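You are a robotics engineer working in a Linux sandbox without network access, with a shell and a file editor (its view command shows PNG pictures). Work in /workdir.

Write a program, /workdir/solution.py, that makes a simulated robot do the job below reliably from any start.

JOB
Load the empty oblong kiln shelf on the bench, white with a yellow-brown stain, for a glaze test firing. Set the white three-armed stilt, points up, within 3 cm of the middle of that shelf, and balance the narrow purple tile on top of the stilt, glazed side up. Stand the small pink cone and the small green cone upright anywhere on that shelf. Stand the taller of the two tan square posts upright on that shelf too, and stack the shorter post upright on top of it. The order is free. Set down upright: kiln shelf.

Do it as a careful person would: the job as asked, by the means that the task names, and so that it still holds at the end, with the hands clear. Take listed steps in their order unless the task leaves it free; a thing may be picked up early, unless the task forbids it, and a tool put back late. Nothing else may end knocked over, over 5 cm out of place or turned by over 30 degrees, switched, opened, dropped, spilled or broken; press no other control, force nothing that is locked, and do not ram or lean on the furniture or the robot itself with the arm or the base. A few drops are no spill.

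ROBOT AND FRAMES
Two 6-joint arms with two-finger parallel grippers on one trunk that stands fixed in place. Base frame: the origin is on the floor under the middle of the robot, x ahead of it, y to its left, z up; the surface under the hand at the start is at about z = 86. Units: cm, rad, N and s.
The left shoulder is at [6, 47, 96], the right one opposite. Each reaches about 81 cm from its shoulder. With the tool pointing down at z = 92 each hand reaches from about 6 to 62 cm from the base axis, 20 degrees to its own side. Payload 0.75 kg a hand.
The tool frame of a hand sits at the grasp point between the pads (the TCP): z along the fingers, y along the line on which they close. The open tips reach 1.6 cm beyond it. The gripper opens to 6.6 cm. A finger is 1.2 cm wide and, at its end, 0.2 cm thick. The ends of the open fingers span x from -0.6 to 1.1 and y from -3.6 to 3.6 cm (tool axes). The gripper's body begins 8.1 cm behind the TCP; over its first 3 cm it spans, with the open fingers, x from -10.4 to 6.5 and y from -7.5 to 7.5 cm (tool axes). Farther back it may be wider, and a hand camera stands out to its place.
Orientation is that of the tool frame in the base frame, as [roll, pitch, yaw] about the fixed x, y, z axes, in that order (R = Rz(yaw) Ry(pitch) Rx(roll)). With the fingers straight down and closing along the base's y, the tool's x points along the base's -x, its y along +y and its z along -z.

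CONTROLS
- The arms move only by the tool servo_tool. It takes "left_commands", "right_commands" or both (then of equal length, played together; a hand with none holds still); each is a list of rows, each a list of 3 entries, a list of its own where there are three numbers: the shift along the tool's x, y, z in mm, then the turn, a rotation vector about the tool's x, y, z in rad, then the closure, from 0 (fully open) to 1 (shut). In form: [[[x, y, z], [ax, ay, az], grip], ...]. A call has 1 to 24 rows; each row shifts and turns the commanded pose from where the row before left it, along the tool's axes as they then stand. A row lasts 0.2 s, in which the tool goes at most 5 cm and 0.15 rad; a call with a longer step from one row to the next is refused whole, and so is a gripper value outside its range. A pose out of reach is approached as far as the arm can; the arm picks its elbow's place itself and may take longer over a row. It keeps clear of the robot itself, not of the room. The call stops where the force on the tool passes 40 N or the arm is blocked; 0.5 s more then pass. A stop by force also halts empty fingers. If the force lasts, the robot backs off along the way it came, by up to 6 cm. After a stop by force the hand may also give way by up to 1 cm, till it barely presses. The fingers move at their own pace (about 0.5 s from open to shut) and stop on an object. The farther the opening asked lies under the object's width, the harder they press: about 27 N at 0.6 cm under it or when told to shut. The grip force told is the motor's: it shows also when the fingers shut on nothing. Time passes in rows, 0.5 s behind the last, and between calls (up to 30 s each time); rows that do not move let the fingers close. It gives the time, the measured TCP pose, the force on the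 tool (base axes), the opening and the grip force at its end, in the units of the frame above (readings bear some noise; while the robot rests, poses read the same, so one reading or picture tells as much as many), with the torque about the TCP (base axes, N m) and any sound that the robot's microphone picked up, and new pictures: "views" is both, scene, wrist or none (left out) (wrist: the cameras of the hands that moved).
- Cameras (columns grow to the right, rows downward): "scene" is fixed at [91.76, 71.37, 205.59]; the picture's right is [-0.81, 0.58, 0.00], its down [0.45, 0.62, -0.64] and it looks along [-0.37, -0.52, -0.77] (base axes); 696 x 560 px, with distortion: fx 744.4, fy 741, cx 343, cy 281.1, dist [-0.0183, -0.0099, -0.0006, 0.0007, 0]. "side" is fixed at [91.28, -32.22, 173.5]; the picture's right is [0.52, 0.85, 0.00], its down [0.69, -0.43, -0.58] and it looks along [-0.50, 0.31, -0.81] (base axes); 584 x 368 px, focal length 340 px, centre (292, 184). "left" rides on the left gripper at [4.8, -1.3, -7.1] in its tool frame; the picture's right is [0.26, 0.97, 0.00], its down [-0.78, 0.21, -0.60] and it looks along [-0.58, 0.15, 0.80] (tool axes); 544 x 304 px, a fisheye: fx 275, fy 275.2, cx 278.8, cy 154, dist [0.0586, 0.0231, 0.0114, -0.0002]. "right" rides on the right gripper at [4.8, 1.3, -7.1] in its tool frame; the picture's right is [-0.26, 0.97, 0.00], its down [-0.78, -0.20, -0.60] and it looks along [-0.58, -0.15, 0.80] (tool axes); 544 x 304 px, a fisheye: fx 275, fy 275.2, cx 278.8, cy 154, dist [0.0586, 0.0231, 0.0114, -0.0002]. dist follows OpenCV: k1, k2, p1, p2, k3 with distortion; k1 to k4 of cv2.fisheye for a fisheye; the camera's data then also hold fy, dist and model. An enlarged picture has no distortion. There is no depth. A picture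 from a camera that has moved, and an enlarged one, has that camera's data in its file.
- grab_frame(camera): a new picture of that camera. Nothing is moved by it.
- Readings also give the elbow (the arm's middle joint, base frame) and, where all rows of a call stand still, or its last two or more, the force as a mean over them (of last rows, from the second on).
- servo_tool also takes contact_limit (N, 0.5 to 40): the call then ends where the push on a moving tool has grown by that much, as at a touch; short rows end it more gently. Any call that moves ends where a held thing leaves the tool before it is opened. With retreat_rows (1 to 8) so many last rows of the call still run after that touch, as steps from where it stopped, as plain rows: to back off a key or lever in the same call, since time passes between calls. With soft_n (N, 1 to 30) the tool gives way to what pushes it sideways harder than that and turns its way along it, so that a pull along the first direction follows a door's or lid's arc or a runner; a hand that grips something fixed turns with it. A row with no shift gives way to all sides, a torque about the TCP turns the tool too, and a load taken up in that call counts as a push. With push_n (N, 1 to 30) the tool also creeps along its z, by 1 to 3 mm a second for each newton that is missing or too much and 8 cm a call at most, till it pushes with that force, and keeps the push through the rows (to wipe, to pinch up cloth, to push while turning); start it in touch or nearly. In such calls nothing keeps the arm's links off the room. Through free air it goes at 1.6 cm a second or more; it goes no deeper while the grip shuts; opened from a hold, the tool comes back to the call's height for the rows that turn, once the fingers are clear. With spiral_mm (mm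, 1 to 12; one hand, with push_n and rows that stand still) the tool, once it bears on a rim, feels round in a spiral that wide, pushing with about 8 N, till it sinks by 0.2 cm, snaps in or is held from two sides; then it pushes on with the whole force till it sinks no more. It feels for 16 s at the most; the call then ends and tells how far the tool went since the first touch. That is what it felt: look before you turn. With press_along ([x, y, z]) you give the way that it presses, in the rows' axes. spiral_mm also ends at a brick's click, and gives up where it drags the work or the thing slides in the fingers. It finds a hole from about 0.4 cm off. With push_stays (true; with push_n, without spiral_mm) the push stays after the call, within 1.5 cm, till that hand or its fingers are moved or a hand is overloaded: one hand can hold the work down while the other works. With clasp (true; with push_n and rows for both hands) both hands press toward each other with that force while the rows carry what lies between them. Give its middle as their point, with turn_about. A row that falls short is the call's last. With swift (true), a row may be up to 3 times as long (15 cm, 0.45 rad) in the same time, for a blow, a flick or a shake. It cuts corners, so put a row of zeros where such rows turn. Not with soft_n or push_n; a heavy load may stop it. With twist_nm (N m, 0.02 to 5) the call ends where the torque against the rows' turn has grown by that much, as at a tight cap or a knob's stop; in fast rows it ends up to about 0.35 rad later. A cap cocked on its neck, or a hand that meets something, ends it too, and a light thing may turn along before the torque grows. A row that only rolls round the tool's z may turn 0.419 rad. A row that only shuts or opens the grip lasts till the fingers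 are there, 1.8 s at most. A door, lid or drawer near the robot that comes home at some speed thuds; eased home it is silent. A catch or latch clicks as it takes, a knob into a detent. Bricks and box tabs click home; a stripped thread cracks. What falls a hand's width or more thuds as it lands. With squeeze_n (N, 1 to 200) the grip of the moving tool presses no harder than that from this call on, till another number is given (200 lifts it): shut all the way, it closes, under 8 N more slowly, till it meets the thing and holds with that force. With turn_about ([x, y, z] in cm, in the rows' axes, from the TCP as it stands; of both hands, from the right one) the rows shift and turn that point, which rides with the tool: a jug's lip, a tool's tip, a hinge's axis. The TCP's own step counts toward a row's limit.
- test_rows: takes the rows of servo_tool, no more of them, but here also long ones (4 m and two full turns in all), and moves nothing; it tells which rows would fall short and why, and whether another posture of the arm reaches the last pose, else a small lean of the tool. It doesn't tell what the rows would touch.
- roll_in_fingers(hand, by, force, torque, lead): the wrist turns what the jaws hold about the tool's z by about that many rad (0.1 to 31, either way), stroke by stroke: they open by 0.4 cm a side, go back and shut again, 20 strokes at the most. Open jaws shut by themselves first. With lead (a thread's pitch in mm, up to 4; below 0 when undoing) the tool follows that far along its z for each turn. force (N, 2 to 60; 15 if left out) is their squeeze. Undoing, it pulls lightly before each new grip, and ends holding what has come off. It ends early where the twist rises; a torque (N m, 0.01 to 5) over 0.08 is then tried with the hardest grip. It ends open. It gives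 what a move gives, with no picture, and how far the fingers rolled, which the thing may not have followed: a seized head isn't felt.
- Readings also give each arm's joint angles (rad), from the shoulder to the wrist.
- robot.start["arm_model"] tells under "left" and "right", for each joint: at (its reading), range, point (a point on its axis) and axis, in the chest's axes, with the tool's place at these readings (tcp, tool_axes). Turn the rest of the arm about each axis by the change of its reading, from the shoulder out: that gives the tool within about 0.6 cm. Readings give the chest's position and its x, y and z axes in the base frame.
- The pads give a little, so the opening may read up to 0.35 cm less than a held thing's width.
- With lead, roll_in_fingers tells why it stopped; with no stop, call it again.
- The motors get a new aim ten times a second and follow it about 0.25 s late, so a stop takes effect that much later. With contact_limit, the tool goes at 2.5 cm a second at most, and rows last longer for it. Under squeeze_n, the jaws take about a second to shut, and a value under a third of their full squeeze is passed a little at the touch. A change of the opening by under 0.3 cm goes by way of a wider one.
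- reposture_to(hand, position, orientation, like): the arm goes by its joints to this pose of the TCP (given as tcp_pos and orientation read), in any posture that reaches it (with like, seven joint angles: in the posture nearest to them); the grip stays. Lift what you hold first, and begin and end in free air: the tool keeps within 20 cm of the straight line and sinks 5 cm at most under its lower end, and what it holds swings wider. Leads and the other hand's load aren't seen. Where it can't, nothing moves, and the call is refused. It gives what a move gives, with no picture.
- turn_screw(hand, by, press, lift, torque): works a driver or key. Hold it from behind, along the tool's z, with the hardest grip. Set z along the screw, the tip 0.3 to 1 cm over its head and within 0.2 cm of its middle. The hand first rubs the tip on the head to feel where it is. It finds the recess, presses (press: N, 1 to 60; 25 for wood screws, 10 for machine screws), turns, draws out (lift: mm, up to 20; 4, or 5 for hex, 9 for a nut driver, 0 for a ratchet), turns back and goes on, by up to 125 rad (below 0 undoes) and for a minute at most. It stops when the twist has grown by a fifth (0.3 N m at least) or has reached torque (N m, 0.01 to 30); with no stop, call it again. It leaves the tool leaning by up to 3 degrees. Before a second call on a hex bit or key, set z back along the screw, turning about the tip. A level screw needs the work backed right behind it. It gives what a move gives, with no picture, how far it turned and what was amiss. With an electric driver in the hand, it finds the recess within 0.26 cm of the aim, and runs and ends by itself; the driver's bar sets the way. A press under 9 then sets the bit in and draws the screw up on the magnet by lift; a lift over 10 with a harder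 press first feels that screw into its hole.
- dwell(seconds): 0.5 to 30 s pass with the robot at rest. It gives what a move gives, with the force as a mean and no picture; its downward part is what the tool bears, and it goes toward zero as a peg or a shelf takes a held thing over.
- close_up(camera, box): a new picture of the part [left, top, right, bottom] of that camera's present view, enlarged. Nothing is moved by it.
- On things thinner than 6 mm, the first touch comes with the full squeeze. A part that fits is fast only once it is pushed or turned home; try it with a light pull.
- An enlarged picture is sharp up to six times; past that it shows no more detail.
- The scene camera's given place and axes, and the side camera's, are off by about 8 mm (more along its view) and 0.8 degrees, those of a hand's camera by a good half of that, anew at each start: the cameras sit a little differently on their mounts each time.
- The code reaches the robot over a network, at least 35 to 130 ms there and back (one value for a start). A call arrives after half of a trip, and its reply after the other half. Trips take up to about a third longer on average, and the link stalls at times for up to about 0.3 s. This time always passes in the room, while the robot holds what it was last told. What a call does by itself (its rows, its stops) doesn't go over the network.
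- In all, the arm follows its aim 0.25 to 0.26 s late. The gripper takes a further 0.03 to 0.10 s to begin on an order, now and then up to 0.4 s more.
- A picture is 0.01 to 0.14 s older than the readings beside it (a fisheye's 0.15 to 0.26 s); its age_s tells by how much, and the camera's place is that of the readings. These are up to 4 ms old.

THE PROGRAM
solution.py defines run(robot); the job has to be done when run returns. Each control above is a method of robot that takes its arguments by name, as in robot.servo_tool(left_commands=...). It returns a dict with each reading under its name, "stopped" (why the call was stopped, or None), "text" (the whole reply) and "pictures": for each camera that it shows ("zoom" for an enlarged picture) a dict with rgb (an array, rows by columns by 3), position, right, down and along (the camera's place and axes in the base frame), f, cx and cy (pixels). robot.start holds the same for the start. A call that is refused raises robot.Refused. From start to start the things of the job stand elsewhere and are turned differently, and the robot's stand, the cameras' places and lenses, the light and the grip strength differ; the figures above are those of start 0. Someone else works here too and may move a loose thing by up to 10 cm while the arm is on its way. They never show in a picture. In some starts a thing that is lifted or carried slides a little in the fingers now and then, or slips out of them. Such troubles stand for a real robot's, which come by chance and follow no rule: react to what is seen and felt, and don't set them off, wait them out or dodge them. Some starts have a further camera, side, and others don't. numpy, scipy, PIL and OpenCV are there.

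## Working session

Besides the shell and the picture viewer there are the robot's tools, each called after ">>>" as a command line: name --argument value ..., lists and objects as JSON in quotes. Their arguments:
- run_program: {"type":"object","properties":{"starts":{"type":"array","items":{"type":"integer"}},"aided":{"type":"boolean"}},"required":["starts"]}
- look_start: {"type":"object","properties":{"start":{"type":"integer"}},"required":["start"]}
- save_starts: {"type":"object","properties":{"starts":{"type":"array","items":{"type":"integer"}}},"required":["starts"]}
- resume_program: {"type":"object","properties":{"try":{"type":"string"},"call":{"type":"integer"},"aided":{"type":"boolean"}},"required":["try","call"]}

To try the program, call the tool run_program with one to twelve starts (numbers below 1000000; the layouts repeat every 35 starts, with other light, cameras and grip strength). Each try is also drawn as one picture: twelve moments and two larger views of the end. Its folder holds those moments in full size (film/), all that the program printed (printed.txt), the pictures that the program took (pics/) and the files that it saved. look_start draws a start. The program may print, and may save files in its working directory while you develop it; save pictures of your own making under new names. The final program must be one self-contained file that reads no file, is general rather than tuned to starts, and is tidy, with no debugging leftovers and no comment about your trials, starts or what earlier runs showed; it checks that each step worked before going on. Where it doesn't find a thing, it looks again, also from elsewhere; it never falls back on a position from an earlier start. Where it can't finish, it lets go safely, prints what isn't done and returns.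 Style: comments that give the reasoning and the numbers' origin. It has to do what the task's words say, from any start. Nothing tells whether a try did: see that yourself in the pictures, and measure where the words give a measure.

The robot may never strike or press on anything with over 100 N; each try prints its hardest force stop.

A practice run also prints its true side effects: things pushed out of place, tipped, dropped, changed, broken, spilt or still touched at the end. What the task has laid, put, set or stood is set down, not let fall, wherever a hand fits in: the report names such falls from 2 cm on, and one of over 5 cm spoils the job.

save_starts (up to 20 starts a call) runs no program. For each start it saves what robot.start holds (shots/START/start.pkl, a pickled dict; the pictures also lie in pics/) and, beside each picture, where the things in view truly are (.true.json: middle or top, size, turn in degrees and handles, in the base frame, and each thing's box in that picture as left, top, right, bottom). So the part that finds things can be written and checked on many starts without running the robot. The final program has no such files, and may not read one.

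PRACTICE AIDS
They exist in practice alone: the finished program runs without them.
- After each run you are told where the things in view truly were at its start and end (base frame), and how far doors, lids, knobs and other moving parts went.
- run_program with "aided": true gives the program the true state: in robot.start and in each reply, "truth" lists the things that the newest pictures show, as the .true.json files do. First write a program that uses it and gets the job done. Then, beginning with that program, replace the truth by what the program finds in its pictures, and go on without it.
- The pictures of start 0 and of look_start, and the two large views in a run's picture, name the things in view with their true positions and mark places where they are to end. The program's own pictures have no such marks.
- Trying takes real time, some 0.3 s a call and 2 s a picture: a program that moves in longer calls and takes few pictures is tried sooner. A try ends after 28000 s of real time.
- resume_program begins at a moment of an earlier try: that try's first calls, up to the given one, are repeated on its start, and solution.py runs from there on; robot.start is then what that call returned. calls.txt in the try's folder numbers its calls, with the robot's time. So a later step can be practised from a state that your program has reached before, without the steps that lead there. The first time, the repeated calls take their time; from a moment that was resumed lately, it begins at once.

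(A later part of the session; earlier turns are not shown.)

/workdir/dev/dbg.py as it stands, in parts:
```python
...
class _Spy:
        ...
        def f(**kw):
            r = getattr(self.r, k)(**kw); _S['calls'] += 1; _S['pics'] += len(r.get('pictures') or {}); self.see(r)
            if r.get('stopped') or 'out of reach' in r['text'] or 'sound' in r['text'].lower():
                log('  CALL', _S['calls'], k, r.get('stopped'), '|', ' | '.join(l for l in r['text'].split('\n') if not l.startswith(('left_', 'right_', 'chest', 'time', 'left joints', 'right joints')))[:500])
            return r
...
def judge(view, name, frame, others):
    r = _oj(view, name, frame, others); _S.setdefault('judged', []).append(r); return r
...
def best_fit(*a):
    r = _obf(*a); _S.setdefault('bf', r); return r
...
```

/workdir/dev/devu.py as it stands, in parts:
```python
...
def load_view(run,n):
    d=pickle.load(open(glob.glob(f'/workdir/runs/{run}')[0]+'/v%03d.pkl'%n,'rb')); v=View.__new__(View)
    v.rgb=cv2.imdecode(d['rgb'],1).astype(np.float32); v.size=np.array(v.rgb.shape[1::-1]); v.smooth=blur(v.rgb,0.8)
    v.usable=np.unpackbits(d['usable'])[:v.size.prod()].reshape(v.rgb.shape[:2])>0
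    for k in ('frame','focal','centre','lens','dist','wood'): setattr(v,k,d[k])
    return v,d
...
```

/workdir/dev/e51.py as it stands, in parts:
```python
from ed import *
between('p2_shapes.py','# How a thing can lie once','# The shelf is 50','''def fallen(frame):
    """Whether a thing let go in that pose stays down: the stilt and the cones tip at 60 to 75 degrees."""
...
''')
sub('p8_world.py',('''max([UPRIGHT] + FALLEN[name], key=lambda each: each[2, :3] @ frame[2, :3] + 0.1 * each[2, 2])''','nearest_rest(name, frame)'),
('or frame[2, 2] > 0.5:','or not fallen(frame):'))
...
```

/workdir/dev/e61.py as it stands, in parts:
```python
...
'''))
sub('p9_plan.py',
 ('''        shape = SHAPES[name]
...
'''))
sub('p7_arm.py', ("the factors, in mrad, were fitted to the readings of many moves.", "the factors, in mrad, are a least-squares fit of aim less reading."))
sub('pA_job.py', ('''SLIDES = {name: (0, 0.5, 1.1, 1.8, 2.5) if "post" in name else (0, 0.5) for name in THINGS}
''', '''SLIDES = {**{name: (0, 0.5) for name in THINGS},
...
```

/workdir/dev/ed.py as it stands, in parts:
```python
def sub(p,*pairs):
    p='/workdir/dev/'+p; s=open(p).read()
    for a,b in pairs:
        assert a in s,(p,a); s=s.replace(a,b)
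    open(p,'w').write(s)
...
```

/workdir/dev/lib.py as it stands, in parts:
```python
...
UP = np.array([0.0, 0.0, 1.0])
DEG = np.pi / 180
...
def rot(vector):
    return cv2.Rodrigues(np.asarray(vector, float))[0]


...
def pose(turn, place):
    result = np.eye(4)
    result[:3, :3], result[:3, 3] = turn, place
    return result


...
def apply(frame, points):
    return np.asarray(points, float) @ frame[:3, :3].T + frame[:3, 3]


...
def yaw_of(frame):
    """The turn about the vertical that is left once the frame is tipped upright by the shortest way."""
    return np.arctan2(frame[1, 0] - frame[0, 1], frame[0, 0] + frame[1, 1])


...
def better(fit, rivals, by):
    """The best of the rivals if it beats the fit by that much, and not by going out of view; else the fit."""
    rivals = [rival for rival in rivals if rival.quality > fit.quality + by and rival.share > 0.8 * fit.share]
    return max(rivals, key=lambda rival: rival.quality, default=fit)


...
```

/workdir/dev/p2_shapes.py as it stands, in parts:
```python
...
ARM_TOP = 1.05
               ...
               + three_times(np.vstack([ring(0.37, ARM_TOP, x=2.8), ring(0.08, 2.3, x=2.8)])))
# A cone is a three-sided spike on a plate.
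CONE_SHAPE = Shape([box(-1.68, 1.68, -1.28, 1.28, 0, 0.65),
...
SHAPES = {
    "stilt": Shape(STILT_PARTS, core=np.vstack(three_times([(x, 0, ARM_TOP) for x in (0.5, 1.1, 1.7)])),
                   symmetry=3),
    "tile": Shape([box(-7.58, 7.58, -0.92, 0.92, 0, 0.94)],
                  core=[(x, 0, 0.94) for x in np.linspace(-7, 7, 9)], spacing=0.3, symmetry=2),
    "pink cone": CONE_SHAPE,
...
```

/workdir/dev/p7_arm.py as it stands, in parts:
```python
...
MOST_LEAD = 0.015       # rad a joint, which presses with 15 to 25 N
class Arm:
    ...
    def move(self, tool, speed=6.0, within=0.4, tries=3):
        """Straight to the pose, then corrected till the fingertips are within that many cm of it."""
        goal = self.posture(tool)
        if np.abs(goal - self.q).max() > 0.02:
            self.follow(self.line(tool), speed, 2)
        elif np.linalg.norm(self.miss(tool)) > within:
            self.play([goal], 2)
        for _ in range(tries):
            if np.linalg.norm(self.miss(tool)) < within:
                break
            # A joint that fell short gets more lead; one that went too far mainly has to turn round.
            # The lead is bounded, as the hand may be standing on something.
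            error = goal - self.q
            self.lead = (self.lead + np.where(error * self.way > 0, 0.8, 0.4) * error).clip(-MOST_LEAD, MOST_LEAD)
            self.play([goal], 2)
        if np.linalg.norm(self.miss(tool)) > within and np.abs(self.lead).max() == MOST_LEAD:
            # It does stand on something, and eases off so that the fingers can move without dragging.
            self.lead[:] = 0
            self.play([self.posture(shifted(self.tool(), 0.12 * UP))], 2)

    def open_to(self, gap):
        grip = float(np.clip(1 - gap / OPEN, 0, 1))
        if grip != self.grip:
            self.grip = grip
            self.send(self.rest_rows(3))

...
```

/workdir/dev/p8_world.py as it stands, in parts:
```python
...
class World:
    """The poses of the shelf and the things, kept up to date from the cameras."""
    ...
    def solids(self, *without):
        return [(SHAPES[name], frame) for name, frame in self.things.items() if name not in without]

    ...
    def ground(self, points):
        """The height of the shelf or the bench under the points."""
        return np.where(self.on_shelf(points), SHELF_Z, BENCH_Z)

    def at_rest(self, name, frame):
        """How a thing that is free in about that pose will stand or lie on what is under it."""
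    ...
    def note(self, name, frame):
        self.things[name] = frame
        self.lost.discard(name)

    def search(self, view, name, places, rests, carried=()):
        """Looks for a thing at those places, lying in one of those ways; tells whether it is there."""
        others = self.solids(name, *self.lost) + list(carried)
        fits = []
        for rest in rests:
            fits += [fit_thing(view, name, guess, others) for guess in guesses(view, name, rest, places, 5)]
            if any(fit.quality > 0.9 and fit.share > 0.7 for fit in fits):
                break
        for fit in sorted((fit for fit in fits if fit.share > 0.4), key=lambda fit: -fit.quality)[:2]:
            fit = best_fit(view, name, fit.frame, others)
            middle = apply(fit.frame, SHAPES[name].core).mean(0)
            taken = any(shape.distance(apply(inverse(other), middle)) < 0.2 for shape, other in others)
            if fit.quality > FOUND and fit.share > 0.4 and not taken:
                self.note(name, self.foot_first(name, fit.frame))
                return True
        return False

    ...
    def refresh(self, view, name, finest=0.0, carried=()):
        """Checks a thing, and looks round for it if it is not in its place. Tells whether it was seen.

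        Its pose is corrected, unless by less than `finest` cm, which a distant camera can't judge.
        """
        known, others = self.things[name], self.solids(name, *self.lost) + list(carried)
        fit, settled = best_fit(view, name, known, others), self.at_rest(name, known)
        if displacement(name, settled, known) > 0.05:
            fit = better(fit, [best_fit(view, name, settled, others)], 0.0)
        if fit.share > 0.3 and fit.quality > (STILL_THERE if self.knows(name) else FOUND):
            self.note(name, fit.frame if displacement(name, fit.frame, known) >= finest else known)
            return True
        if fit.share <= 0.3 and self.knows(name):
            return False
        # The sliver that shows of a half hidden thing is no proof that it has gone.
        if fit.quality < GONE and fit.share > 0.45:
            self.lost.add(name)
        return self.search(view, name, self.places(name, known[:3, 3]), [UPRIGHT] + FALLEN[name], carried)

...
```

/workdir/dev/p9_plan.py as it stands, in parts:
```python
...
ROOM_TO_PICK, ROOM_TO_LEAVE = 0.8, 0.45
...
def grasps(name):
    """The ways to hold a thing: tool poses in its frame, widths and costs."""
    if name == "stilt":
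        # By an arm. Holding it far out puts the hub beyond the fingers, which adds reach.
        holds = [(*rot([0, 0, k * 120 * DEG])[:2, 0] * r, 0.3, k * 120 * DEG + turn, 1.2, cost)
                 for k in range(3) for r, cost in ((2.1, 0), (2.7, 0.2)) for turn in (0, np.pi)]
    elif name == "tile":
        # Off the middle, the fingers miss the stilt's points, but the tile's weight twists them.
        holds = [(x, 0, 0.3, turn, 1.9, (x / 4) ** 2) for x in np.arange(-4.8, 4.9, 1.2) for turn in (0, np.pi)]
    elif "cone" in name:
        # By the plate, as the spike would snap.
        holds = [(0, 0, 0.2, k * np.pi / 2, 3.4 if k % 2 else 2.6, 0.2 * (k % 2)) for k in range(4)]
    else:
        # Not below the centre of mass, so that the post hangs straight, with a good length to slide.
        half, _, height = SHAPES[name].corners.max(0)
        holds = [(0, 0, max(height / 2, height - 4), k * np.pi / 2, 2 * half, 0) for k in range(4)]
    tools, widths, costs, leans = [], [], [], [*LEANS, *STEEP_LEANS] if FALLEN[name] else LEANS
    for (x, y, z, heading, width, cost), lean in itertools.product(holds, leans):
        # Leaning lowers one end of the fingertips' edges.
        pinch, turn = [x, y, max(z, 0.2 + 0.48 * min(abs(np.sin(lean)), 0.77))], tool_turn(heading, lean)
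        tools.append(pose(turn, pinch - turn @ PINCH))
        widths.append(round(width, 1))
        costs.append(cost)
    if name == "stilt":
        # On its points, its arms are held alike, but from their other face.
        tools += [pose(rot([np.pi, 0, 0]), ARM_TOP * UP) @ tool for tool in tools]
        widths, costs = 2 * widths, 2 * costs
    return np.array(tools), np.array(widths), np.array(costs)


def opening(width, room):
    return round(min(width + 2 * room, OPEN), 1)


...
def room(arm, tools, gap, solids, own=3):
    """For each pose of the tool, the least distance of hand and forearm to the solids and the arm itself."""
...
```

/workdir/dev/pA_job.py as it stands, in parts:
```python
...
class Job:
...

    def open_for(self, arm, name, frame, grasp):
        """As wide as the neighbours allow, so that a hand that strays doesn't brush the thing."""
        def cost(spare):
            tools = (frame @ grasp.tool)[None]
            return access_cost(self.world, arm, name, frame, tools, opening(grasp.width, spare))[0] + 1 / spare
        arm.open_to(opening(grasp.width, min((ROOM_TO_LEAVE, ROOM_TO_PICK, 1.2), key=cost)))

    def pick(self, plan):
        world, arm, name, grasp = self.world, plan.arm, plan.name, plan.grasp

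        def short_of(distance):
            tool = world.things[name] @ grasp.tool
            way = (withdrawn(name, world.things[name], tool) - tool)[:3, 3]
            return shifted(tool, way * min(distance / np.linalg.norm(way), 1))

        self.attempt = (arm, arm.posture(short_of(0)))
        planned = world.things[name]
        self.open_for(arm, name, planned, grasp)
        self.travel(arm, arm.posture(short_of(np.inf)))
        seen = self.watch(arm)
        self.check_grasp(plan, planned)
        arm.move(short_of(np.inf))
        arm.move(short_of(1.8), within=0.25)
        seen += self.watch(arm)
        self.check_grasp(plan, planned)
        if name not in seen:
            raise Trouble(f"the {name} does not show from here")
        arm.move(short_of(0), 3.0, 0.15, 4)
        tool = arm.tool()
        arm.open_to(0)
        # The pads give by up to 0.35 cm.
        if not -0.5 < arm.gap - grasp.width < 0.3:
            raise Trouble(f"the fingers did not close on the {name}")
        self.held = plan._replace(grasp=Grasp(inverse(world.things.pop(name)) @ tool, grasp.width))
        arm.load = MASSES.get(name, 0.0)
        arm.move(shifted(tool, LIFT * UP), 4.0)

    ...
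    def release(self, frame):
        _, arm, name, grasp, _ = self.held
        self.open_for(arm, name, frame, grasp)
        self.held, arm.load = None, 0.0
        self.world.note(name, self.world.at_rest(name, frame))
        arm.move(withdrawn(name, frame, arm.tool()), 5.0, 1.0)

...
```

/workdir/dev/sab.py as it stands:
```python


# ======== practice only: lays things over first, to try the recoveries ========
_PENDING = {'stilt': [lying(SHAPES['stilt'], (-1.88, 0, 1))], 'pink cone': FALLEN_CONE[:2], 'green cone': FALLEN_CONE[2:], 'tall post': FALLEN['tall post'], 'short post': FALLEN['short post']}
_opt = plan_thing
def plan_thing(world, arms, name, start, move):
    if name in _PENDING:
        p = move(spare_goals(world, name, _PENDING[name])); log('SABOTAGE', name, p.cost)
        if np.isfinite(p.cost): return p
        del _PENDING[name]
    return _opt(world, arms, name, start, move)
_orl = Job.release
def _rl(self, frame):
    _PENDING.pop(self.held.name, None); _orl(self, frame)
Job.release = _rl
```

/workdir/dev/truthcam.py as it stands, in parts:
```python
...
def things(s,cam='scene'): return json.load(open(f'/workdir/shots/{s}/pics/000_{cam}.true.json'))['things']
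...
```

>>> run_program --starts '[1037,1074,1148,1185]' --aided true

```text
start 1037: the program ran to its end; ended at 1296 s after 683 calls; force stops 0; side effects: none; picture: runs/024_start1037/film.png
truly, at the start (base frame, cm): kiln stilt middle [32.3, -2.0, 87.2], turned 87.0 degrees; half kiln shelf top [63.3, 13.5, 88.2], turned -100.0 degrees; liner tile middle [39.7, -6.5, 86.5], turned -102.0 degrees; firing cone middle [28.6, -9.4, 87.1], turned 175.0 degrees; guard cone middle [31.3, -19.8, 87.1], turned -74.0 degrees; kiln post middle [28.2, 11.5, 91.1], turned -84.0 degrees; short kiln post middle [37.3, 32.6, 88.5], turned -125.0 degrees; firing cone tip middle [28.5, -9.4, 89.5], turned to 0.0 degrees (shut 0.0, open 95.0); guard cone tip middle [31.3, -19.9, 89.5], turned to 0.0 degrees (shut 0.0, open 95.0); half kiln shelf middle [63.3, 13.5, 87.1], turned -100.0 degrees
truly, at the end (base frame, cm): kiln stilt middle [62.7, 13.7, 89.4], turned 166.0 degrees; half kiln shelf top [63.3, 13.5, 88.2], turned -100.0 degrees; liner tile middle [63.5, 14.0, 89.9], turned -44.0 degrees; firing cone middle [53.1, -4.1, 89.3], turned -135.0 degrees; guard cone middle [61.5, -7.3, 89.3], turned -120.0 degrees; kiln post middle [57.6, 32.2, 93.3], turned 46.0 degrees; short kiln post middle [57.5, 32.4, 100.9], turned 137.0 degrees
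truly, parts that move: firing cone tip turns from 0 (shut) to 95 (open) degrees: 0 at the start, 0 to 0 on the way, 0 at the end; guard cone tip turns from 0 (shut) to 95 (open) degrees: 0 at the start, 0 to 0 on the way, 0 at the end; kitchen scale tare button slides from 0 (shut) to 2 (open) mm: -0 at the start, -0 to -0 on the way, -0 at the end
Looking again, as the stilt is not where it was.
Looking again, as the right arm has no free way.
Looking again, as the right arm has no free way.
Looking again, as the right arm has no free way.
Looking again, as the right arm has no free way.
The shelf is loaded.
sim 1295 real 1706 cpu 295 calls 683 pics 202

start 1074: the program ran to its end; ended at 1022 s after 537 calls; force stops 0; side effects: stilt tipped; picture: runs/024_start1074/film.png
truly, at the start (base frame, cm): kiln stilt middle [28.4, 6.5, 87.2], turned 73.0 degrees; half kiln shelf top [60.6, 10.9, 88.2], turned 100.0 degrees; liner tile middle [34.9, -8.5, 86.5], turned -177.0 degrees; firing cone middle [29.6, -2.2, 87.1], turned -74.0 degrees; guard cone middle [25.1, -28.0, 87.1], turned 85.0 degrees; kiln post middle [25.1, 22.9, 91.1], turned 176.0 degrees; short kiln post middle [34.5, 40.0, 88.5], turned -93.0 degrees; firing cone tip middle [29.6, -2.3, 89.5], turned to 0.0 degrees (shut 0.0, open 95.0); guard cone tip middle [25.1, -27.9, 89.5], turned to 0.0 degrees (shut 0.0, open 95.0); half kiln shelf middle [60.6, 10.9, 87.1], turned 100.0 degrees
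truly, at the end (base frame, cm): kiln stilt middle [60.8, 10.2, 89.4], turned -91.0 degrees; half kiln shelf top [60.6, 10.9, 88.2], turned 100.0 degrees; liner tile middle [61.8, 10.8, 91.1], turned 120.0 degrees; firing cone middle [51.0, 26.9, 89.3], turned -31.0 degrees; guard cone middle [55.5, -11.2, 89.3], turned 30.0 degrees; kiln post middle [59.2, 31.7, 93.3], turned 90.0 degrees; short kiln post middle [59.2, 31.6, 100.9], turned 180.0 degrees
truly, parts that move: firing cone tip turns from 0 (shut) to 95 (open) degrees: 0 at the start, 0 to 0 on the way, 0 at the end; guard cone tip turns from 0 (shut) to 95 (open) degrees: 0 at the start, 0 to 0 on the way, 0 at the end; kitchen scale tare button slides from 0 (shut) to 2 (open) mm: -0 at the start, -0 to -0 on the way, -0 at the end
Looking again, as the stilt is not where it was.
Looking again, as the stilt is not where it was.
The shelf is loaded.
sim 1021 real 1354 cpu 257 calls 537 pics 154

start 1148: the program ran to its end; ended at 1348 s after 668 calls; force stops 1, the hardest at 40 N; side effects: none; picture: runs/024_start1148/film.png
truly, at the start (base frame, cm): kiln stilt middle [26.4, -6.6, 87.2], turned -170.0 degrees; half kiln shelf top [63.7, -22.6, 88.2], turned -92.0 degrees; liner tile middle [30.4, -21.3, 86.5], turned -22.0 degrees; firing cone middle [31.6, -37.8, 87.1], turned -170.0 degrees; guard cone middle [44.5, -46.4, 87.1], turned -152.0 degrees; kiln post middle [40.4, 13.2, 91.1], turned -163.0 degrees; short kiln post middle [32.4, 15.3, 88.5], turned 178.0 degrees; firing cone tip middle [31.5, -37.8, 89.5], turned to 0.0 degrees (shut 0.0, open 95.0); guard cone tip middle [44.4, -46.5, 89.5], turned to 0.0 degrees (shut 0.0, open 95.0); kitchen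 scale tare button middle [54.4, 59.5, 87.9], slid to -0.0 (shut 0.0, open 0.2); square tile middle [57.0, 47.0, 86.5], turned -96.0 degrees; half kiln shelf middle [63.7, -22.6, 87.1], turned -92.0 degrees
truly, at the end (base frame, cm): kiln stilt middle [62.3, -22.7, 89.4], turned -164.0 degrees; half kiln shelf top [63.7, -22.6, 88.2], turned -92.0 degrees; liner tile middle [63.3, -22.8, 89.9], turned 45.0 degrees; firing cone middle [56.2, -39.9, 89.3], turned 0.0 degrees; guard cone middle [70.0, -42.0, 89.3], turned -165.0 degrees; kiln post middle [57.4, -6.7, 93.3], turned -135.0 degrees; short kiln post middle [57.6, -6.5, 100.9], turned 135.0 degrees
truly, parts that move: firing cone tip turns from 0 (shut) to 95 (open) degrees: 0 at the start, 0 to 0 on the way, 0 at the end; guard cone tip turns from 0 (shut) to 95 (open) degrees: 0 at the start, 0 to 0 on the way, 0 at the end; kitchen scale tare button slides from 0 (shut) to 2 (open) mm: -0 at the start, -0 to -0 on the way, -0 at the end; second kiln isolator lever turns from -40 (shut) to 40 (open) degrees: 40 at the start, 40 to 40 on the way, 40 at the end
Looking again, as stopped in row 1 (right hand): the force on the tool passed its limit at 40 N (the readings are from after the stop); the commanded pose is now the measured one.
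Looking again, as the green cone is not where it was.
Looking again, as the tall post is not where it was.
The shelf is loaded.
sim 1348 real 1767 cpu 302 calls 668 pics 189

start 1185: the program ran to its end; ended at 1285 s after 654 calls; force stops 0; side effects: none; picture: runs/024_start1185/film.png
truly, at the start (base frame, cm): kiln stilt middle [27.2, 5.2, 87.2], turned 168.0 degrees; half kiln shelf top [54.6, 11.4, 88.2], turned -76.0 degrees; liner tile middle [32.9, -5.0, 86.5], turned -90.0 degrees; firing cone middle [26.9, -10.5, 87.1], turned 157.0 degrees; guard cone middle [25.2, -31.6, 87.1], turned 108.0 degrees; kiln post middle [31.5, 22.3, 91.1], turned 148.0 degrees; short kiln post middle [26.1, 33.5, 88.5], turned 1.0 degrees; firing cone tip middle [26.8, -10.4, 89.5], turned to 0.0 degrees (shut 0.0, open 95.0); guard cone tip middle [25.2, -31.5, 89.5], turned to 0.0 degrees (shut 0.0, open 95.0); half kiln shelf middle [54.6, 11.4, 87.1], turned -76.0 degrees
truly, at the end (base frame, cm): kiln stilt middle [54.0, 10.2, 89.4], turned -14.0 degrees; half kiln shelf top [54.6, 11.4, 88.2], turned -76.0 degrees; liner tile middle [53.1, 10.0, 89.9], turned -44.0 degrees; firing cone middle [52.1, -7.2, 89.3], turned 45.0 degrees; guard cone middle [61.4, -8.2, 89.3], turned 61.0 degrees; kiln post middle [43.5, 26.5, 93.3], turned -150.0 degrees; short kiln post middle [43.4, 26.6, 100.9], turned -59.0 degrees; kitchen scale tare button middle [54.4, 79.5, 87.9], slid to -0.0 (shut 0.0, open 0.2)
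truly, parts that move: firing cone tip turns from 0 (shut) to 95 (open) degrees: 0 at the start, 0 to 0 on the way, 0 at the end; guard cone tip turns from 0 (shut) to 95 (open) degrees: 0 at the start, 0 to 0 on the way, 0 at the end; kitchen scale tare button slides from 0 (shut) to 2 (open) mm: -0 at the start, -0 to -0 on the way, -0 at the end
Looking again, as stopped in row 8 (left hand): the held thing left the tool; the commanded pose is now the measured one.
Looking again, as the stilt is not where it was.
Looking again, as the short post is not where it was.
The shelf is loaded.
sim 1285 real 1642 cpu 262 calls 654 pics 178
```

```bash
cd /workdir; grep -v "  move \|  follow\|  gap\|sync" runs/024_start1074/log.txt | sed -n '12,130p' | cut -c1-190
```

```text
  20.4    search pink cone (26.98 -2.00 86.00 y-73) 1.7s
  20.4    search green cone (22.45 -27.85 86.00 y85) 0.8s
  20.4 map 11s shelf (58.06 11.09 86.00 y100) tall post(22.46 23.12 86.00 y-4) short post(31.90 40.26 86.00 y-3) stilt(25.58 6.12 86.00 y73) tile(32.32 -8.35 86.00 y3) pink cone(26.98 -2.00 
  39.2   look left v001 c22 was off [-2.75  0.    0.05] [-0.37  0.3   1.56] deg sd 0.02 
  45.0   look left v002 c25 was off [ 0.12 -0.01  0.04] [-0.26 -0.   -0.15] deg sd 0.02 
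  50.0   look left v003 c28 was off [-0.04  0.18 -0.  ] [ 0.22 -0.02  0.04] deg sd 0.02 
  66.3   look right v004 c34 was off [-2.72  0.36 -0.06] [ 1.16 -0.43  0.93] deg sd 0.02 
  71.8   look right v005 c37 was off [ 0.17 -0.03 -0.05] [-0.71  0.22 -0.15] deg sd 0.02 
  76.8   look right v006 c40 was off [0.05 0.19 0.1 ] [0.25 0.06 0.03] deg sd 0.02 
  86.1   scene v007 c43
  86.1 SABOTAGE stilt 17.295102832875347
 101.4   look left v008 c49 was off [-0.29  0.23 -0.29] [-0.07 -0.13 -0.  ] deg sd 0.03 
 101.4    check stilt True q0.98 s1.00 [ 0.06 -0.04 -0.  ] [-0.   -0.    0.23] 
 101.4    check pink cone True q0.97 s1.00 [ 0.04 -0.05  0.  ] [-0.    0.   -0.64] 
 106.6   look left v009 c53 was off [-0.   -0.02 -0.01] [ 0.05 -0.04 -0.01] deg sd 0.02 
 106.6    check pink cone True q0.95 s0.94 [0.02 0.02 0.  ] [-0.    0.   -0.01] 
 106.6    check stilt True q0.98 s1.00 [-0.  0.  0.] [ 0.   -0.   -0.05] 
 113.6       TRUTH stilt [28.5  6.2 87.2] y75.0 t0 foot 86.0
 115.8       TRUTH stilt [28.6  6.1 89.5] y74.0 t1 foot 88.2
 116.5   look left v010 c60 was off [0.   0.02 0.01] [ 0.04 -0.04  0.  ] deg sd 0.02 
 116.5   scene v011 c61 [23.93  5.21 88.85]
 116.5    in hand 0.98/0.76 0.96/0.86 u 0.79/0.77 0.60/0.85 n4 [-0.03  0.02 -0.16] [ 1.03 -0.65 -0.73] gap 1.11 (25.83 5.71 88.39 y74)
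 116.5    check pink cone True q0.97 s0.97 [ 0.  0. -0.] [-0.   -0.    0.13] 
 116.5 SABOTAGE stilt 15.909032879950331
 120.2       TRUTH stilt [29.3  6.2 90.4] y76.0 t6 foot 88.8
 121.0   look left v012 c64 was off [-0.02  0.04 -0.03] [-0.01 -0.03 -0.01] deg sd 0.03 
 121.0   scene v013 c65 [24.64  5.23 90.09]
 121.0    in hand 0.99/0.75 0.92/0.86 u 0.99/0.75 0.92/0.86 n104 [-0. -0.  0.] [0. 0. 0.] gap 1.11 (26.46 5.77 89.40 y76 t7.2)
 121.0    check pink cone True q0.98 s0.70 [-0.01 -0.01 -0.  ] [-0.    0.   -0.44] 
 130.3       TRUTH stilt [31.   8.3 91. ] y91.0 t41 foot 87.3
 131.1   look left v014 c68 was off [-0.12  0.03 -0.01] [-0.   -0.14 -0.04] deg sd 0.03 
 131.1   scene v015 c69 [26.71  7.1  92.04]
 131.1    in hand 0.76/0.75 0.85/0.75 u 0.72/0.73 0.78/0.75 n104 [ 0.02 -0.01  0.03] [-1.53  0.49 -0.53] gap 1.1 (27.80 7.61 90.38 y85 t41.4)
 131.1    check pink cone True q0.97 s0.39 [-0.05 -0.05  0.  ] [-0.    0.   -0.25] 
 140.0       TRUTH stilt [32.6 10.3 90.1] y118.0 t80 foot 85.7
 144.4       TRUTH stilt [33.6 11.9 89.7] y149.0 t117 foot 85.4
 145.2   look left v016 c73 was off [-0.23 -0.13  0.04] [-0.32 -0.25 -0.27] deg sd 0.11 
 145.2   scene v017 c74 [31.77 12.11 92.04]
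 145.2    in hand 0.83/0.75 0.89/0.88 u 0.83/0.75 0.89/0.88 n104 [-0. -0.  0.] [0. 0. 0.] gap 1.1 (30.82 11.18 90.48 y105 t117.9)
 151.4       TRUTH stilt [33.6 12.2 89.7] y149.0 t118 foot 85.4
 153.6       TRUTH stilt [33.8 12.  87.9] y149.0 t118 foot 83.5
 157.1       TRUTH stilt [33.9 11.8 87.8] y149.0 t118 foot 83.5
 159.6       TRUTH stilt [33.2 11.2 87.9] y134.0 t90 foot 83.7
 163.7   look left v018 c84 was off [-0.03  0.04  0.  ] [ 0.11 -0.28  0.13] deg sd 0.07 
 163.7    check stilt True q0.72 s0.93 [-1.16 -2.2  -0.9 ] [ 27.53 -27.08   7.78] 
 163.7 TROUBLE the stilt is not where it was c84
 180.1   scene v019 c89
 180.1   scene v020 c90 [29.46  9.12 89.52]
 180.1    search stilt (30.94 10.93 88.18 y45 t90.0) 1.9s
 180.1    check stilt True q0.30 s1.00 [1.48 1.81 0.66] [119.38 -90.22 -83.32] 
 180.1 PLAN stilt 1.8 3s left (30.94 10.93 88.18 y45 t90.0) -> (38.87 12.43 87.25 y135 t35.0) lean 56 at [2.1  0.   0.57] c90
 196.9   look left v021 c95 was off [ 0.14  0.05 -0.11] [-0.06  0.08  0.06] deg sd 0.03 
 196.9    check stilt True q0.76 s0.79 [-0.02  0.05  0.  ] [-0.    0.   -0.56] 
 196.9    check pink cone True q0.85 s0.53 [ 0.02  0.05 -0.  ] [-0.   -0.    1.17] 
 203.0   look left v022 c99 was off [-0.01 -0.02  0.  ] [-0.    0.12 -0.  ] deg sd 0.03 
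 203.0    check stilt True q0.78 s0.74 [ 0.01 -0.02  0.  ] [-0.    0.   -0.41] 
 203.0    check pink cone True q0.97 s0.32 [-0.01 -0.06 -0.  ] [ 0.   -0.   -2.23] 
 211.4       TRUTH stilt [33.6 10.9 88. ] y134.0 t90 foot 83.8
 213.5       TRUTH stilt [33.5 10.9 90.1] y134.0 t90 foot 85.9
 214.3   look left v023 c107 was off [ 0.01  0.02 -0.02] [-0.    0.01 -0.01] deg sd 0.03 
 214.3       TRUTH stilt [33.5 10.8 90.3] y134.0 t90 foot 86.0
 214.3   scene v024 c108 [30.73 10.24 92.56]
 214.3    in hand 0.64/0.17 0.82/0.65 u 0.51/0.18 0.70/0.68 n104 [ 0.02  0.04 -0.2 ] [ 2.55 -0.82  1.68] gap 1.1 (31.01 10.71 90.56 y41 t89.2)
 214.3  replan stilt 0.9 0s left False -> (38.87 12.43 87.25 y135 t35.0) lean 55 at [ 2.   -0.04  0.56] c108
 223.7       TRUTH stilt [36.1 11.  90.1] y175.0 t108 foot 85.7
 227.7       TRUTH stilt [38.8 11.4 90. ] y-145.0 t126 foot 85.9
 231.9       TRUTH stilt [41.7 11.7 89.3] y-107.0 t145 foot 85.8
 232.6   look left v025 c113 was off [ 0.15 -0.26  0.07] [-0.1  -0.01 -0.12] deg sd 0.01 
 232.6   scene v026 c114 [38.27 13.19 91.24]
 232.6    in hand 0.47/0.10 0.94/0.88 u 0.60/0.13 0.47/0.89 n104 [-0.02 -0.03 -0.01] [-4.44  2.45 -0.28] gap 1.09 (39.22 12.35 89.60 y138 t37.4)
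 240.0       TRUTH stilt [41.5 11.8 89.3] y-108.0 t147 foot 85.9
 242.2       TRUTH stilt [41.7 11.9 87.8] y-108.0 t147 foot 84.5
 245.6       TRUTH stilt [41.6 11.7 87.7] y-108.0 t148 foot 84.5
 251.7       TRUTH stilt [41.4 11.8 87.2] y-106.0 t180 foot 86.0
 255.4   look left v027 c127 was off [-0.03  0.01 -0.02] [-0.   -0.05  0.06] deg sd 0.01 
 255.4    check stilt True q0.82 s1.00 [0.24 0.06 1.11] [-2.69 -2.59 -0.86] 
 265.9   scene v028 c131
 265.9   scene v029 c132 [39.11 12.49 89.11]
 265.9    check stilt True q0.79 s1.00 [0. 0. 0.] [0. 0. 0.] 
 265.9 PLAN stilt 2.7 1s left (39.11 12.49 87.11 y134 t3.7) -> (58.06 11.09 88.20 y150) lean 20 at [2.7  0.   0.36] c132
 275.3   look left v030 c136 was off [ 0.   -0.02 -0.01] [-0.02  0.02 -0.05] deg sd 0.01 
 275.3    check stilt True q0.83 s0.81 [ 0.04 -0.03 -0.  ] [0.   0.   0.14] 
 280.0   look left v031 c139 was off [ 0.   -0.04  0.02] [-0.03  0.02  0.04] deg sd 0.01 
 280.0    check stilt True q0.80 s0.74 [ 0.03 -0.02 -0.  ] [0.   0.   0.25] 
 291.9       TRUTH stilt [41.4 11.9 89.5] y-106.0 t179 foot 88.3
 292.7   look left v032 c148 was off [-0.02  0.02 -0.03] [0.03 0.03 0.02] deg sd 0.01 
 292.7   scene v033 c149 [37.21 14.52 89.59]
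 292.7    in hand 0.68/0.10 0.83/0.93 u 0.52/0.10 0.36/0.93 n104 [ 0.02 -0.06 -0.52] [0.26 4.57 0.57] gap 1.08 (38.95 12.70 89.63 y134 t1.0)
 292.7  replan stilt 1.8 1s left False -> (58.06 11.09 88.20 y150) lean 25 at [ 2.52 -0.01 -0.09] c149
 300.8       TRUTH stilt [48.8 11.5 91.7] y-100.0 t179 foot 90.5
 301.5   look left v034 c152 was off [0.05 0.08 0.02] [ 0.06 -0.06  0.04] deg sd 0.01 
 301.5   scene v035 c153 [44.34 13.93 91.74]
 301.5    in hand 0.49/0.09 0.84/0.92 u 0.54/0.10 0.78/0.92 n104 [-0.06 -0.05 -0.03] [ 0.27  0.9  -1.12] gap 1.07 (46.30 12.27 91.81 y141 t1.7)
 310.3       TRUTH stilt [60.7 10.6 90.3] y-90.0 t179 foot 89.0
 311.0   look left v036 c156 was off [0.09 0.06 0.02] [ 0.08  0.04 -0.02] deg sd 0.01 
 311.0   scene v037 c157 [56.01 12.65 90.28]
 311.0    in hand 0.69/0.10 0.81/0.89 u 0.69/0.10 0.81/0.89 n104 [-0.  0. -0.] [0. 0. 0.] gap 1.07 (58.20 11.32 90.42 y150)
 318.5       TRUTH stilt [61.  10.4 89.5] y-90.0 t178 foot 88.1
 323.1       TRUTH stilt [60.8 10.3 89.5] y-90.0 t178 foot 88.2
 327.7       TRUTH stilt [60.9 10.1 89.5] y-91.0 t177 foot 88.1
 333.7   look left v038 c170 was off [ 0.    0.01 -0.  ] [ 0.01 -0.06  0.01] deg sd 0.01 
 333.7    search stilt (58.42 10.84 89.34 y29 t1.4) 11.9s
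 333.7    check stilt True q0.47 s0.96 [ 0.35 -0.25  1.14] [   1.51   -0.84 -120.87] 
 333.7 TROUBLE the stilt is not where it was c170
 359.1   scene v039 c174
 359.1   scene v040 c175 [58.42 10.84 91.34]
 359.1    check stilt True q0.80 s1.00 [0. 0. 0.] [0. 0. 0.] 
 359.1 PLAN tile 8.2 3s left (32.32 -8.35 86.00 y3) -> (58.87 11.11 90.52 y-61 t1.4) lean 46 at [-4.8   0.    0.55] c175
 376.8   look left v041 c181 was off [ 0.28 -0.29  0.37] [-0.22  0.07 -0.08] deg sd 0.01 
 376.8    check pink cone True q0.95 s0.95 [0.05 0.1  0.  ] [ 0.   -0.    1.35] 
 376.8    check tile True q0.98 s1.00 [ 0.03  0.03 -0.  ] [ 0.   -0.    0.22] 
 383.0   look left v042 c185 was off [-0.05 -0.01 -0.01] [ 0.01  0.05 -0.02] deg sd 0.03 
 383.0    check pink cone True q0.93 s0.74 [-0.01  0.06  0.  ] [ 0.   -0.   -0.36] 
 383.0    check tile True q1.00 s1.00 [-0.02  0.02 -0.  ] [ 0.   -0.    0.05] 
 391.2       TRUTH tile [35.1 -8.5 88.7] y-177.0 t0 foot 88.2
 392.0   look left v043 c191 was off [ 0.08  0.03 -0.04] [ 0.03  0.   -0.11] deg sd 0.02 
 392.0       TRUTH tile [35.1 -8.6 88.9] y-177.0 t0 foot 88.3
 392.0   scene v044 c192 [27.88 -8.63 88.72]
 392.0    in hand 1.00/0.33 0.99/0.85 u 0.70/0.35 0.89/0.83 n4 [-0.08 -0.07 -0.17] [ 1.2  -0.08 -0.74] gap 1.81 (32.53 -8.42 88.31 y3 t1.2)
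```

```bash
cd /workdir; sed -n 25,60p dev/devu.py; grep -B12 -A14 -m1 "no free way" runs/024_start1037/log.txt | cut -c1-190; echo; grep -B8 -A6 -m1 "TROUBLE" runs/024_start1148/log.txt | cut -c1-190
```

```text
    ims=list(ims)+[np.zeros_like(ims[0])]*(-len(ims)%n)
    return np.vstack([np.hstack(ims[i:i+n]) for i in range(0,len(ims),n)])
SETS=(5,7,11,19,20,21,29,31,32)
def load_set(s):
    D=pickle.load(open(f'/workdir/dev/set{s}.pkl','rb'))
    for v in [D['scene'],D['whole']]+D['wrist']: v.rgb=v.rgb.astype(np.float32); v.smooth=blur(v.rgb,0.8); v.wood=wood_tone(v) if v.shows(v.project(plane_grid(26,50,-60,60,86,0.7))).sum()>50 else None
    return D
def load_view(run,n):
    d=pickle.load(open(glob.glob(f'/workdir/runs/{run}')[0]+'/v%03d.pkl'%n,'rb')); v=View.__new__(View)
    v.rgb=cv2.imdecode(d['rgb'],1).astype(np.float32); v.size=np.array(v.rgb.shape[1::-1]); v.smooth=blur(v.rgb,0.8)
    v.usable=np.unpackbits(d['usable'])[:v.size.prod()].reshape(v.rgb.shape[:2])>0
    for k in ('frame','focal','centre','lens','dist','wood'): setattr(v,k,d[k])
    return v,d
def overlay(run,n):
    v,d=load_view(run,n); im=u8(v)
    for k,f in d['things'].items(): draw(v,SHAPES[k],f,im)
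    if d['held']: draw(v,SHAPES[d['held'][0]],d['held'][1],im,(255,0,0))
    cv2.putText(im,str(n),(5,20),0,0.7,(255,255,0),2); return im
def load_pic(path):
    d=json.load(open(path+'.json')); d['rgb']=cv2.imread(path+'.png')[...,::-1].copy(); return d
 153.8   move right [ 43.32 -35.11  92.68] first None miss [0.15 0.11 0.07] 0.2 deg calls 0 lead [-0.  0. -0. -0.  0.  0.]
 160.4       TRUTH stilt [ 44.7 -37.9  88. ] y-15.0 t120 foot 83.8
 160.4   move right [ 43.32 -35.11  90.88] first [ 0.06 -0.03  0.14] miss [ 0.06 -0.03  0.14] 0.4 deg calls 1 lead [-0.  0. -0. -0.  0.  0.]
 161.6       TRUTH stilt [ 44.7 -37.9  87.8] y-15.0 t120 foot 83.6
 163.9   move right [ 43.32 -35.11  90.32] first None miss [-0.09  0.02 -0.16] 0.3 deg calls 3 lead [-3.  2. -2. 13. -6.  8.]
 165.4       TRUTH stilt [ 44.8 -38.9  87.9] y1.0 t90 foot 83.7
 165.4   gap 3.6 -> 3.59 c86
 168.8   move right [ 43.28 -30.86  95.44] first [0.07 0.02 0.27] miss [0.07 0.02 0.27] 0.3 deg calls 1 lead [-1.  1. -1.  6. -3.  4.]
 169.7   look right v022 c89 was off [-0.05 -0.01 -0.06] [-0.02  0.06 -0.1 ] deg sd 0.05 
 169.7    check stilt True q0.87 s0.88 [ 0.06 -1.86 -0.39] [18.25  0.39 -3.57] 
 169.7 TROUBLE the stilt is not where it was c89
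 179.3   move right [ 43.17 -25.85 102.  ] first [-1.26 -0.41  0.96] miss [-1.35 -0.22  0.53] 4.0 deg calls 5 lead [0. 0. 0. 0. 0. 0.]
 179.3 TROUBLE the right arm has no free way c94
 181.1   move right [ 44.49 -25.24 102.  ] first [-0.26 -0.22  0.46] miss [-0.26 -0.22  0.46] 1.1 deg calls 1 lead [0. 0. 0. 0. 0. 0.]
 181.1 TROUBLE the right arm has no free way c95
 182.7   move right [ 44.72 -24.67 102.  ] first [-0.18 -0.08  0.36] miss [-0.18 -0.08  0.36] 0.7 deg calls 1 lead [0. 0. 0. 0. 0. 0.]
 182.7 TROUBLE the right arm has no free way c96
 184.3   move right [ 44.88 -24.33 102.  ] first [-0.22 -0.16  0.31] miss [-0.22 -0.16  0.31] 0.7 deg calls 1 lead [0. 0. 0. 0. 0. 0.]
 184.3 TROUBLE the right arm has no free way c97
 185.9   move right [ 45.08 -23.94 102.  ] first [-0.3  -0.14  0.28] miss [-0.3  -0.14  0.28] 0.7 deg calls 1 lead [0. 0. 0. 0. 0. 0.]
 200.1   scene v023 c103
 200.1   scene v024 c104 [ 43.36 -38.82  90.03]
 200.1    search stilt (43.40 -38.29 88.18 y-89 t90.0) 1.7s
 200.1    check stilt True q0.55 s1.00 [0.03 0.53 0.15] [   0.79 -120.97    8.75] 
 200.1 PLAN stilt 1.6 0s right (43.40 -38.29 88.18 y-89 t90.0) -> (42.70 -40.00 87.25 y180 t35.0) lean 56 at [2.1  0.   0.57] c104
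 200.1   gap 3.6 -> 3.59 c104
 211.9   look right v025 c108 was off [ 0.12 -0.04  0.11] [-0.   -0.04  0.06] deg sd 0.02 

 676.7       TRUTH green cone [ 43.6 -45.2  88.6] y1.0 t98 foot 87.1
 677.9       TRUTH green cone [ 43.8 -45.2  89. ] y0.0 t98 foot 87.5
 677.9   move right [ 43.47 -44.89  89.09] first [0.11 0.02 0.52] miss [-0.07 -0.01  0.1 ] 0.2 deg calls 2 lead [ 1. -4. -9. -0. 12. -3.]
 680.2       TRUTH green cone [ 43.7 -45.2  87.3] y1.0 t98 foot 85.8
 680.2   move right [ 43.47 -44.89  87.29] first [-0.01 -0.    0.02] miss [-0.01 -0.    0.02] 0.2 deg calls 1 lead [ 0. -2. -4. -0.  6. -2.]
 683.9       TRUTH green cone [ 43.9 -45.2  87.2] y1.0 t99 foot 85.8
 683.9   move right [ 43.47 -44.89  86.73] first None miss [-0.17  0.09 -0.46] 0.8 deg calls 3 lead [-3. 15. -5. 13. -1. -9.]
 684.8   CALL 354 servo_tool stopped in row 1 (right hand): the force on the tool passed its limit at 40 N (the readings are from after the stop); the commanded pose is now the measured one 
 684.8 TROUBLE stopped in row 1 (right hand): the force on the tool passed its limit at 40 N (the readings are from after the stop); the commanded pose is now the measured one c354
 688.5   move right [ 43.42 -44.92  88.77] first [-0.22  0.02 -0.27] miss [-0.22  0.02 -0.27] 0.6 deg calls 1 lead [-1.  7. -3.  6. -0. -4.]
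 689.4   sync right c357 [ -1. -17.  -3.  -4.   2.  -4.]
 690.2   look right v098 c359 was off [ 0.02 -0.01  0.01] [-0.02  0.08 -0.03] deg sd 0.01 
 690.2   scene v099 c360 [ 43.71 -44.98  89.08]
 690.2    in hand 0.92/1.00 0.00/0.00 u 0.30/1.00 0.00/0.00 n24 [-1.38 -0.08  1.63] [2.5  0.67 1.31] gap 5.78 (43.62 -45.45 87.54 y-2 t101.9)
 690.2  replan green cone 1.2 0s right False -> (42.87 -44.53 86.64 y-45 t30.1) lean 63 at [ 0.15 -1.6   0.14] c360
```

```bash
cd /workdir/dev; cat > e62.py <<'EOF'
from ed import *
sub('p2_shapes.py', ('''# A cone is a three-sided spike on a plate.''', '''# Turned over so, it has its arms where they were and its points on their other face.
STILT_OVER = pose(rot([np.pi, 0, 0]), ARM_TOP * UP)
# A cone is a three-sided spike on a plate.'''))
sub('p9_plan.py', ("        tools += [pose(rot([np.pi, 0, 0]), ARM_TOP * UP) @ tool for tool in tools]", "        tools += [STILT_OVER @ tool for tool in tools]"))
sub('p8_world.py',
 ("    def search(self, view, name, places", '''    def fit(self, view, name, frame, others):
        """Fits a thing that rests about there; the stilt also turned over, where its points would have room."""
        fit = best_fit(view, name, frame, others)
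        over = fit.frame @ STILT_OVER
        if name == "stilt" and apply(over, SHAPES[name].corners)[:, 2].min() > self.ground(over[:3, 3]) - 0.4:
            fit = better(fit, [best_fit(view, name, over, others)], 0.0)
        return fit

    def search(self, view, name, places'''),
 ("            fit = best_fit(view, name, fit.frame, others)\n", "            fit = self.fit(view, name, fit.frame, others)\n"),
 ("fit, settled = best_fit(view, name, known, others), self.at_rest(name, known)", "fit, settled = self.fit(view, name, known, others), self.at_rest(name, known)"),
 ("[best_fit(view, name, settled, others)]", "[self.fit(view, name, settled, others)]"))
sub('p7_arm.py', ("np.abs(self.lead).max() == MOST_LEAD:", "np.abs(self.lead).max() > 0.8 * MOST_LEAD:"))
sub('pA_job.py',
 ('''    def open_for(self, arm, name, frame, grasp):
        """As wide as''', '''    def gap_for(self, arm, name, frame, grasp):
        """As wide as'''),
 ("        arm.open_to(opening(grasp.width, min((ROOM_TO_LEAVE, ROOM_TO_PICK, 1.2), key=cost)))", "        return opening(grasp.width, min((ROOM_TO_LEAVE, ROOM_TO_PICK, 1.2), key=cost))"),
 ("        self.open_for(arm, name, planned, grasp)\n", "        arm.open_to(self.gap_for(arm, name, planned, grasp))\n"),
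 ('''        self.open_for(arm, name, frame, grasp)
        self.held, arm.load = None, 0.0
        self.world.note(name, self.world.at_rest(name, frame))
''', '''        gap = self.gap_for(arm, name, frame, grasp)
        self.held, arm.load = None, 0.0
        self.world.note(name, self.world.at_rest(name, frame))
        arm.open_to(gap)
'''))
EOF
python e62.py; cd ..; sh dev/build.sh dev/dbg.py; cd dev; cat > an50.py <<'EOF'
from devu import *
def pp(f): return '(%.2f %.2f %.2f y%.0f t%.0f)' % (*f[:3, 3], yaw_of(f) / DEG, np.arccos(np.clip(f[2, 2],-1, 1)) / DEG)
for n in (18,20,21,22,27,29,30,38,40):
    v,d=load_view('024_start1074',n); w=World(None); w.shelf=d['shelf']; w.things=dict(d['things']); t=time.time()
    old=w.things['stilt']; r=w.refresh(v,'stilt'); f=w.things['stilt']
    print(n,r,pp(old),'->',pp(f),judge(v,'stilt',f,w.solids('stilt'))[1:],d['truth']['stilt'][1]['tilt'],'%.0fs'%(time.time()-t))
EOF
OMP_NUM_THREADS=1 timeout 300 python an50.py
```

```text
18 True (30.62 11.32 88.42 y105 t114) -> (29.46 9.12 87.52 y111 t76) (0.7224997061095285, 0.9302325581395349) 90 0s
20 True (29.46 9.12 87.52 y111 t76) -> (30.16 10.23 88.18 y-135 t90) (0.799107144949775, 1.0) 90 2s
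21 True (30.94 10.93 88.18 y45 t90) -> (30.17 10.25 88.18 y-136 t90) (0.9014071334995222, 0.8258064516129032) 90 0s
22 True (30.92 10.99 88.18 y45 t90) -> (30.17 10.23 88.18 y-136 t90) (0.88165457727622, 0.7590361445783133) 90 0s
27 True (38.87 12.43 86.00 y135 t0) -> (39.07 12.53 88.16 y-47 t176) (0.9590217951247582, 1.0) 180 0s
29 True (39.11 12.49 87.11 y134 t4) -> (38.99 12.66 88.16 y-47 t176) (0.818911202659127, 1.0) 180 0s
30 True (39.11 12.49 87.11 y134 t4) -> (39.10 12.51 88.16 y-47 t176) (0.9224840377600014, 0.8366013071895425) 180 0s
38 True (58.06 11.09 88.20 y150 t0) -> (58.40 10.84 90.38 y152 t179) (0.9718097809213884, 0.8471337579617835) 180 14s
40 True (58.42 10.84 89.34 y29 t1) -> (58.28 10.96 90.38 y151 t179) (0.9269901585551215, 1.0) 180 0s
```

```bash
cd /workdir; cp dev/p*.py keep/
```

```text
(no output)
```

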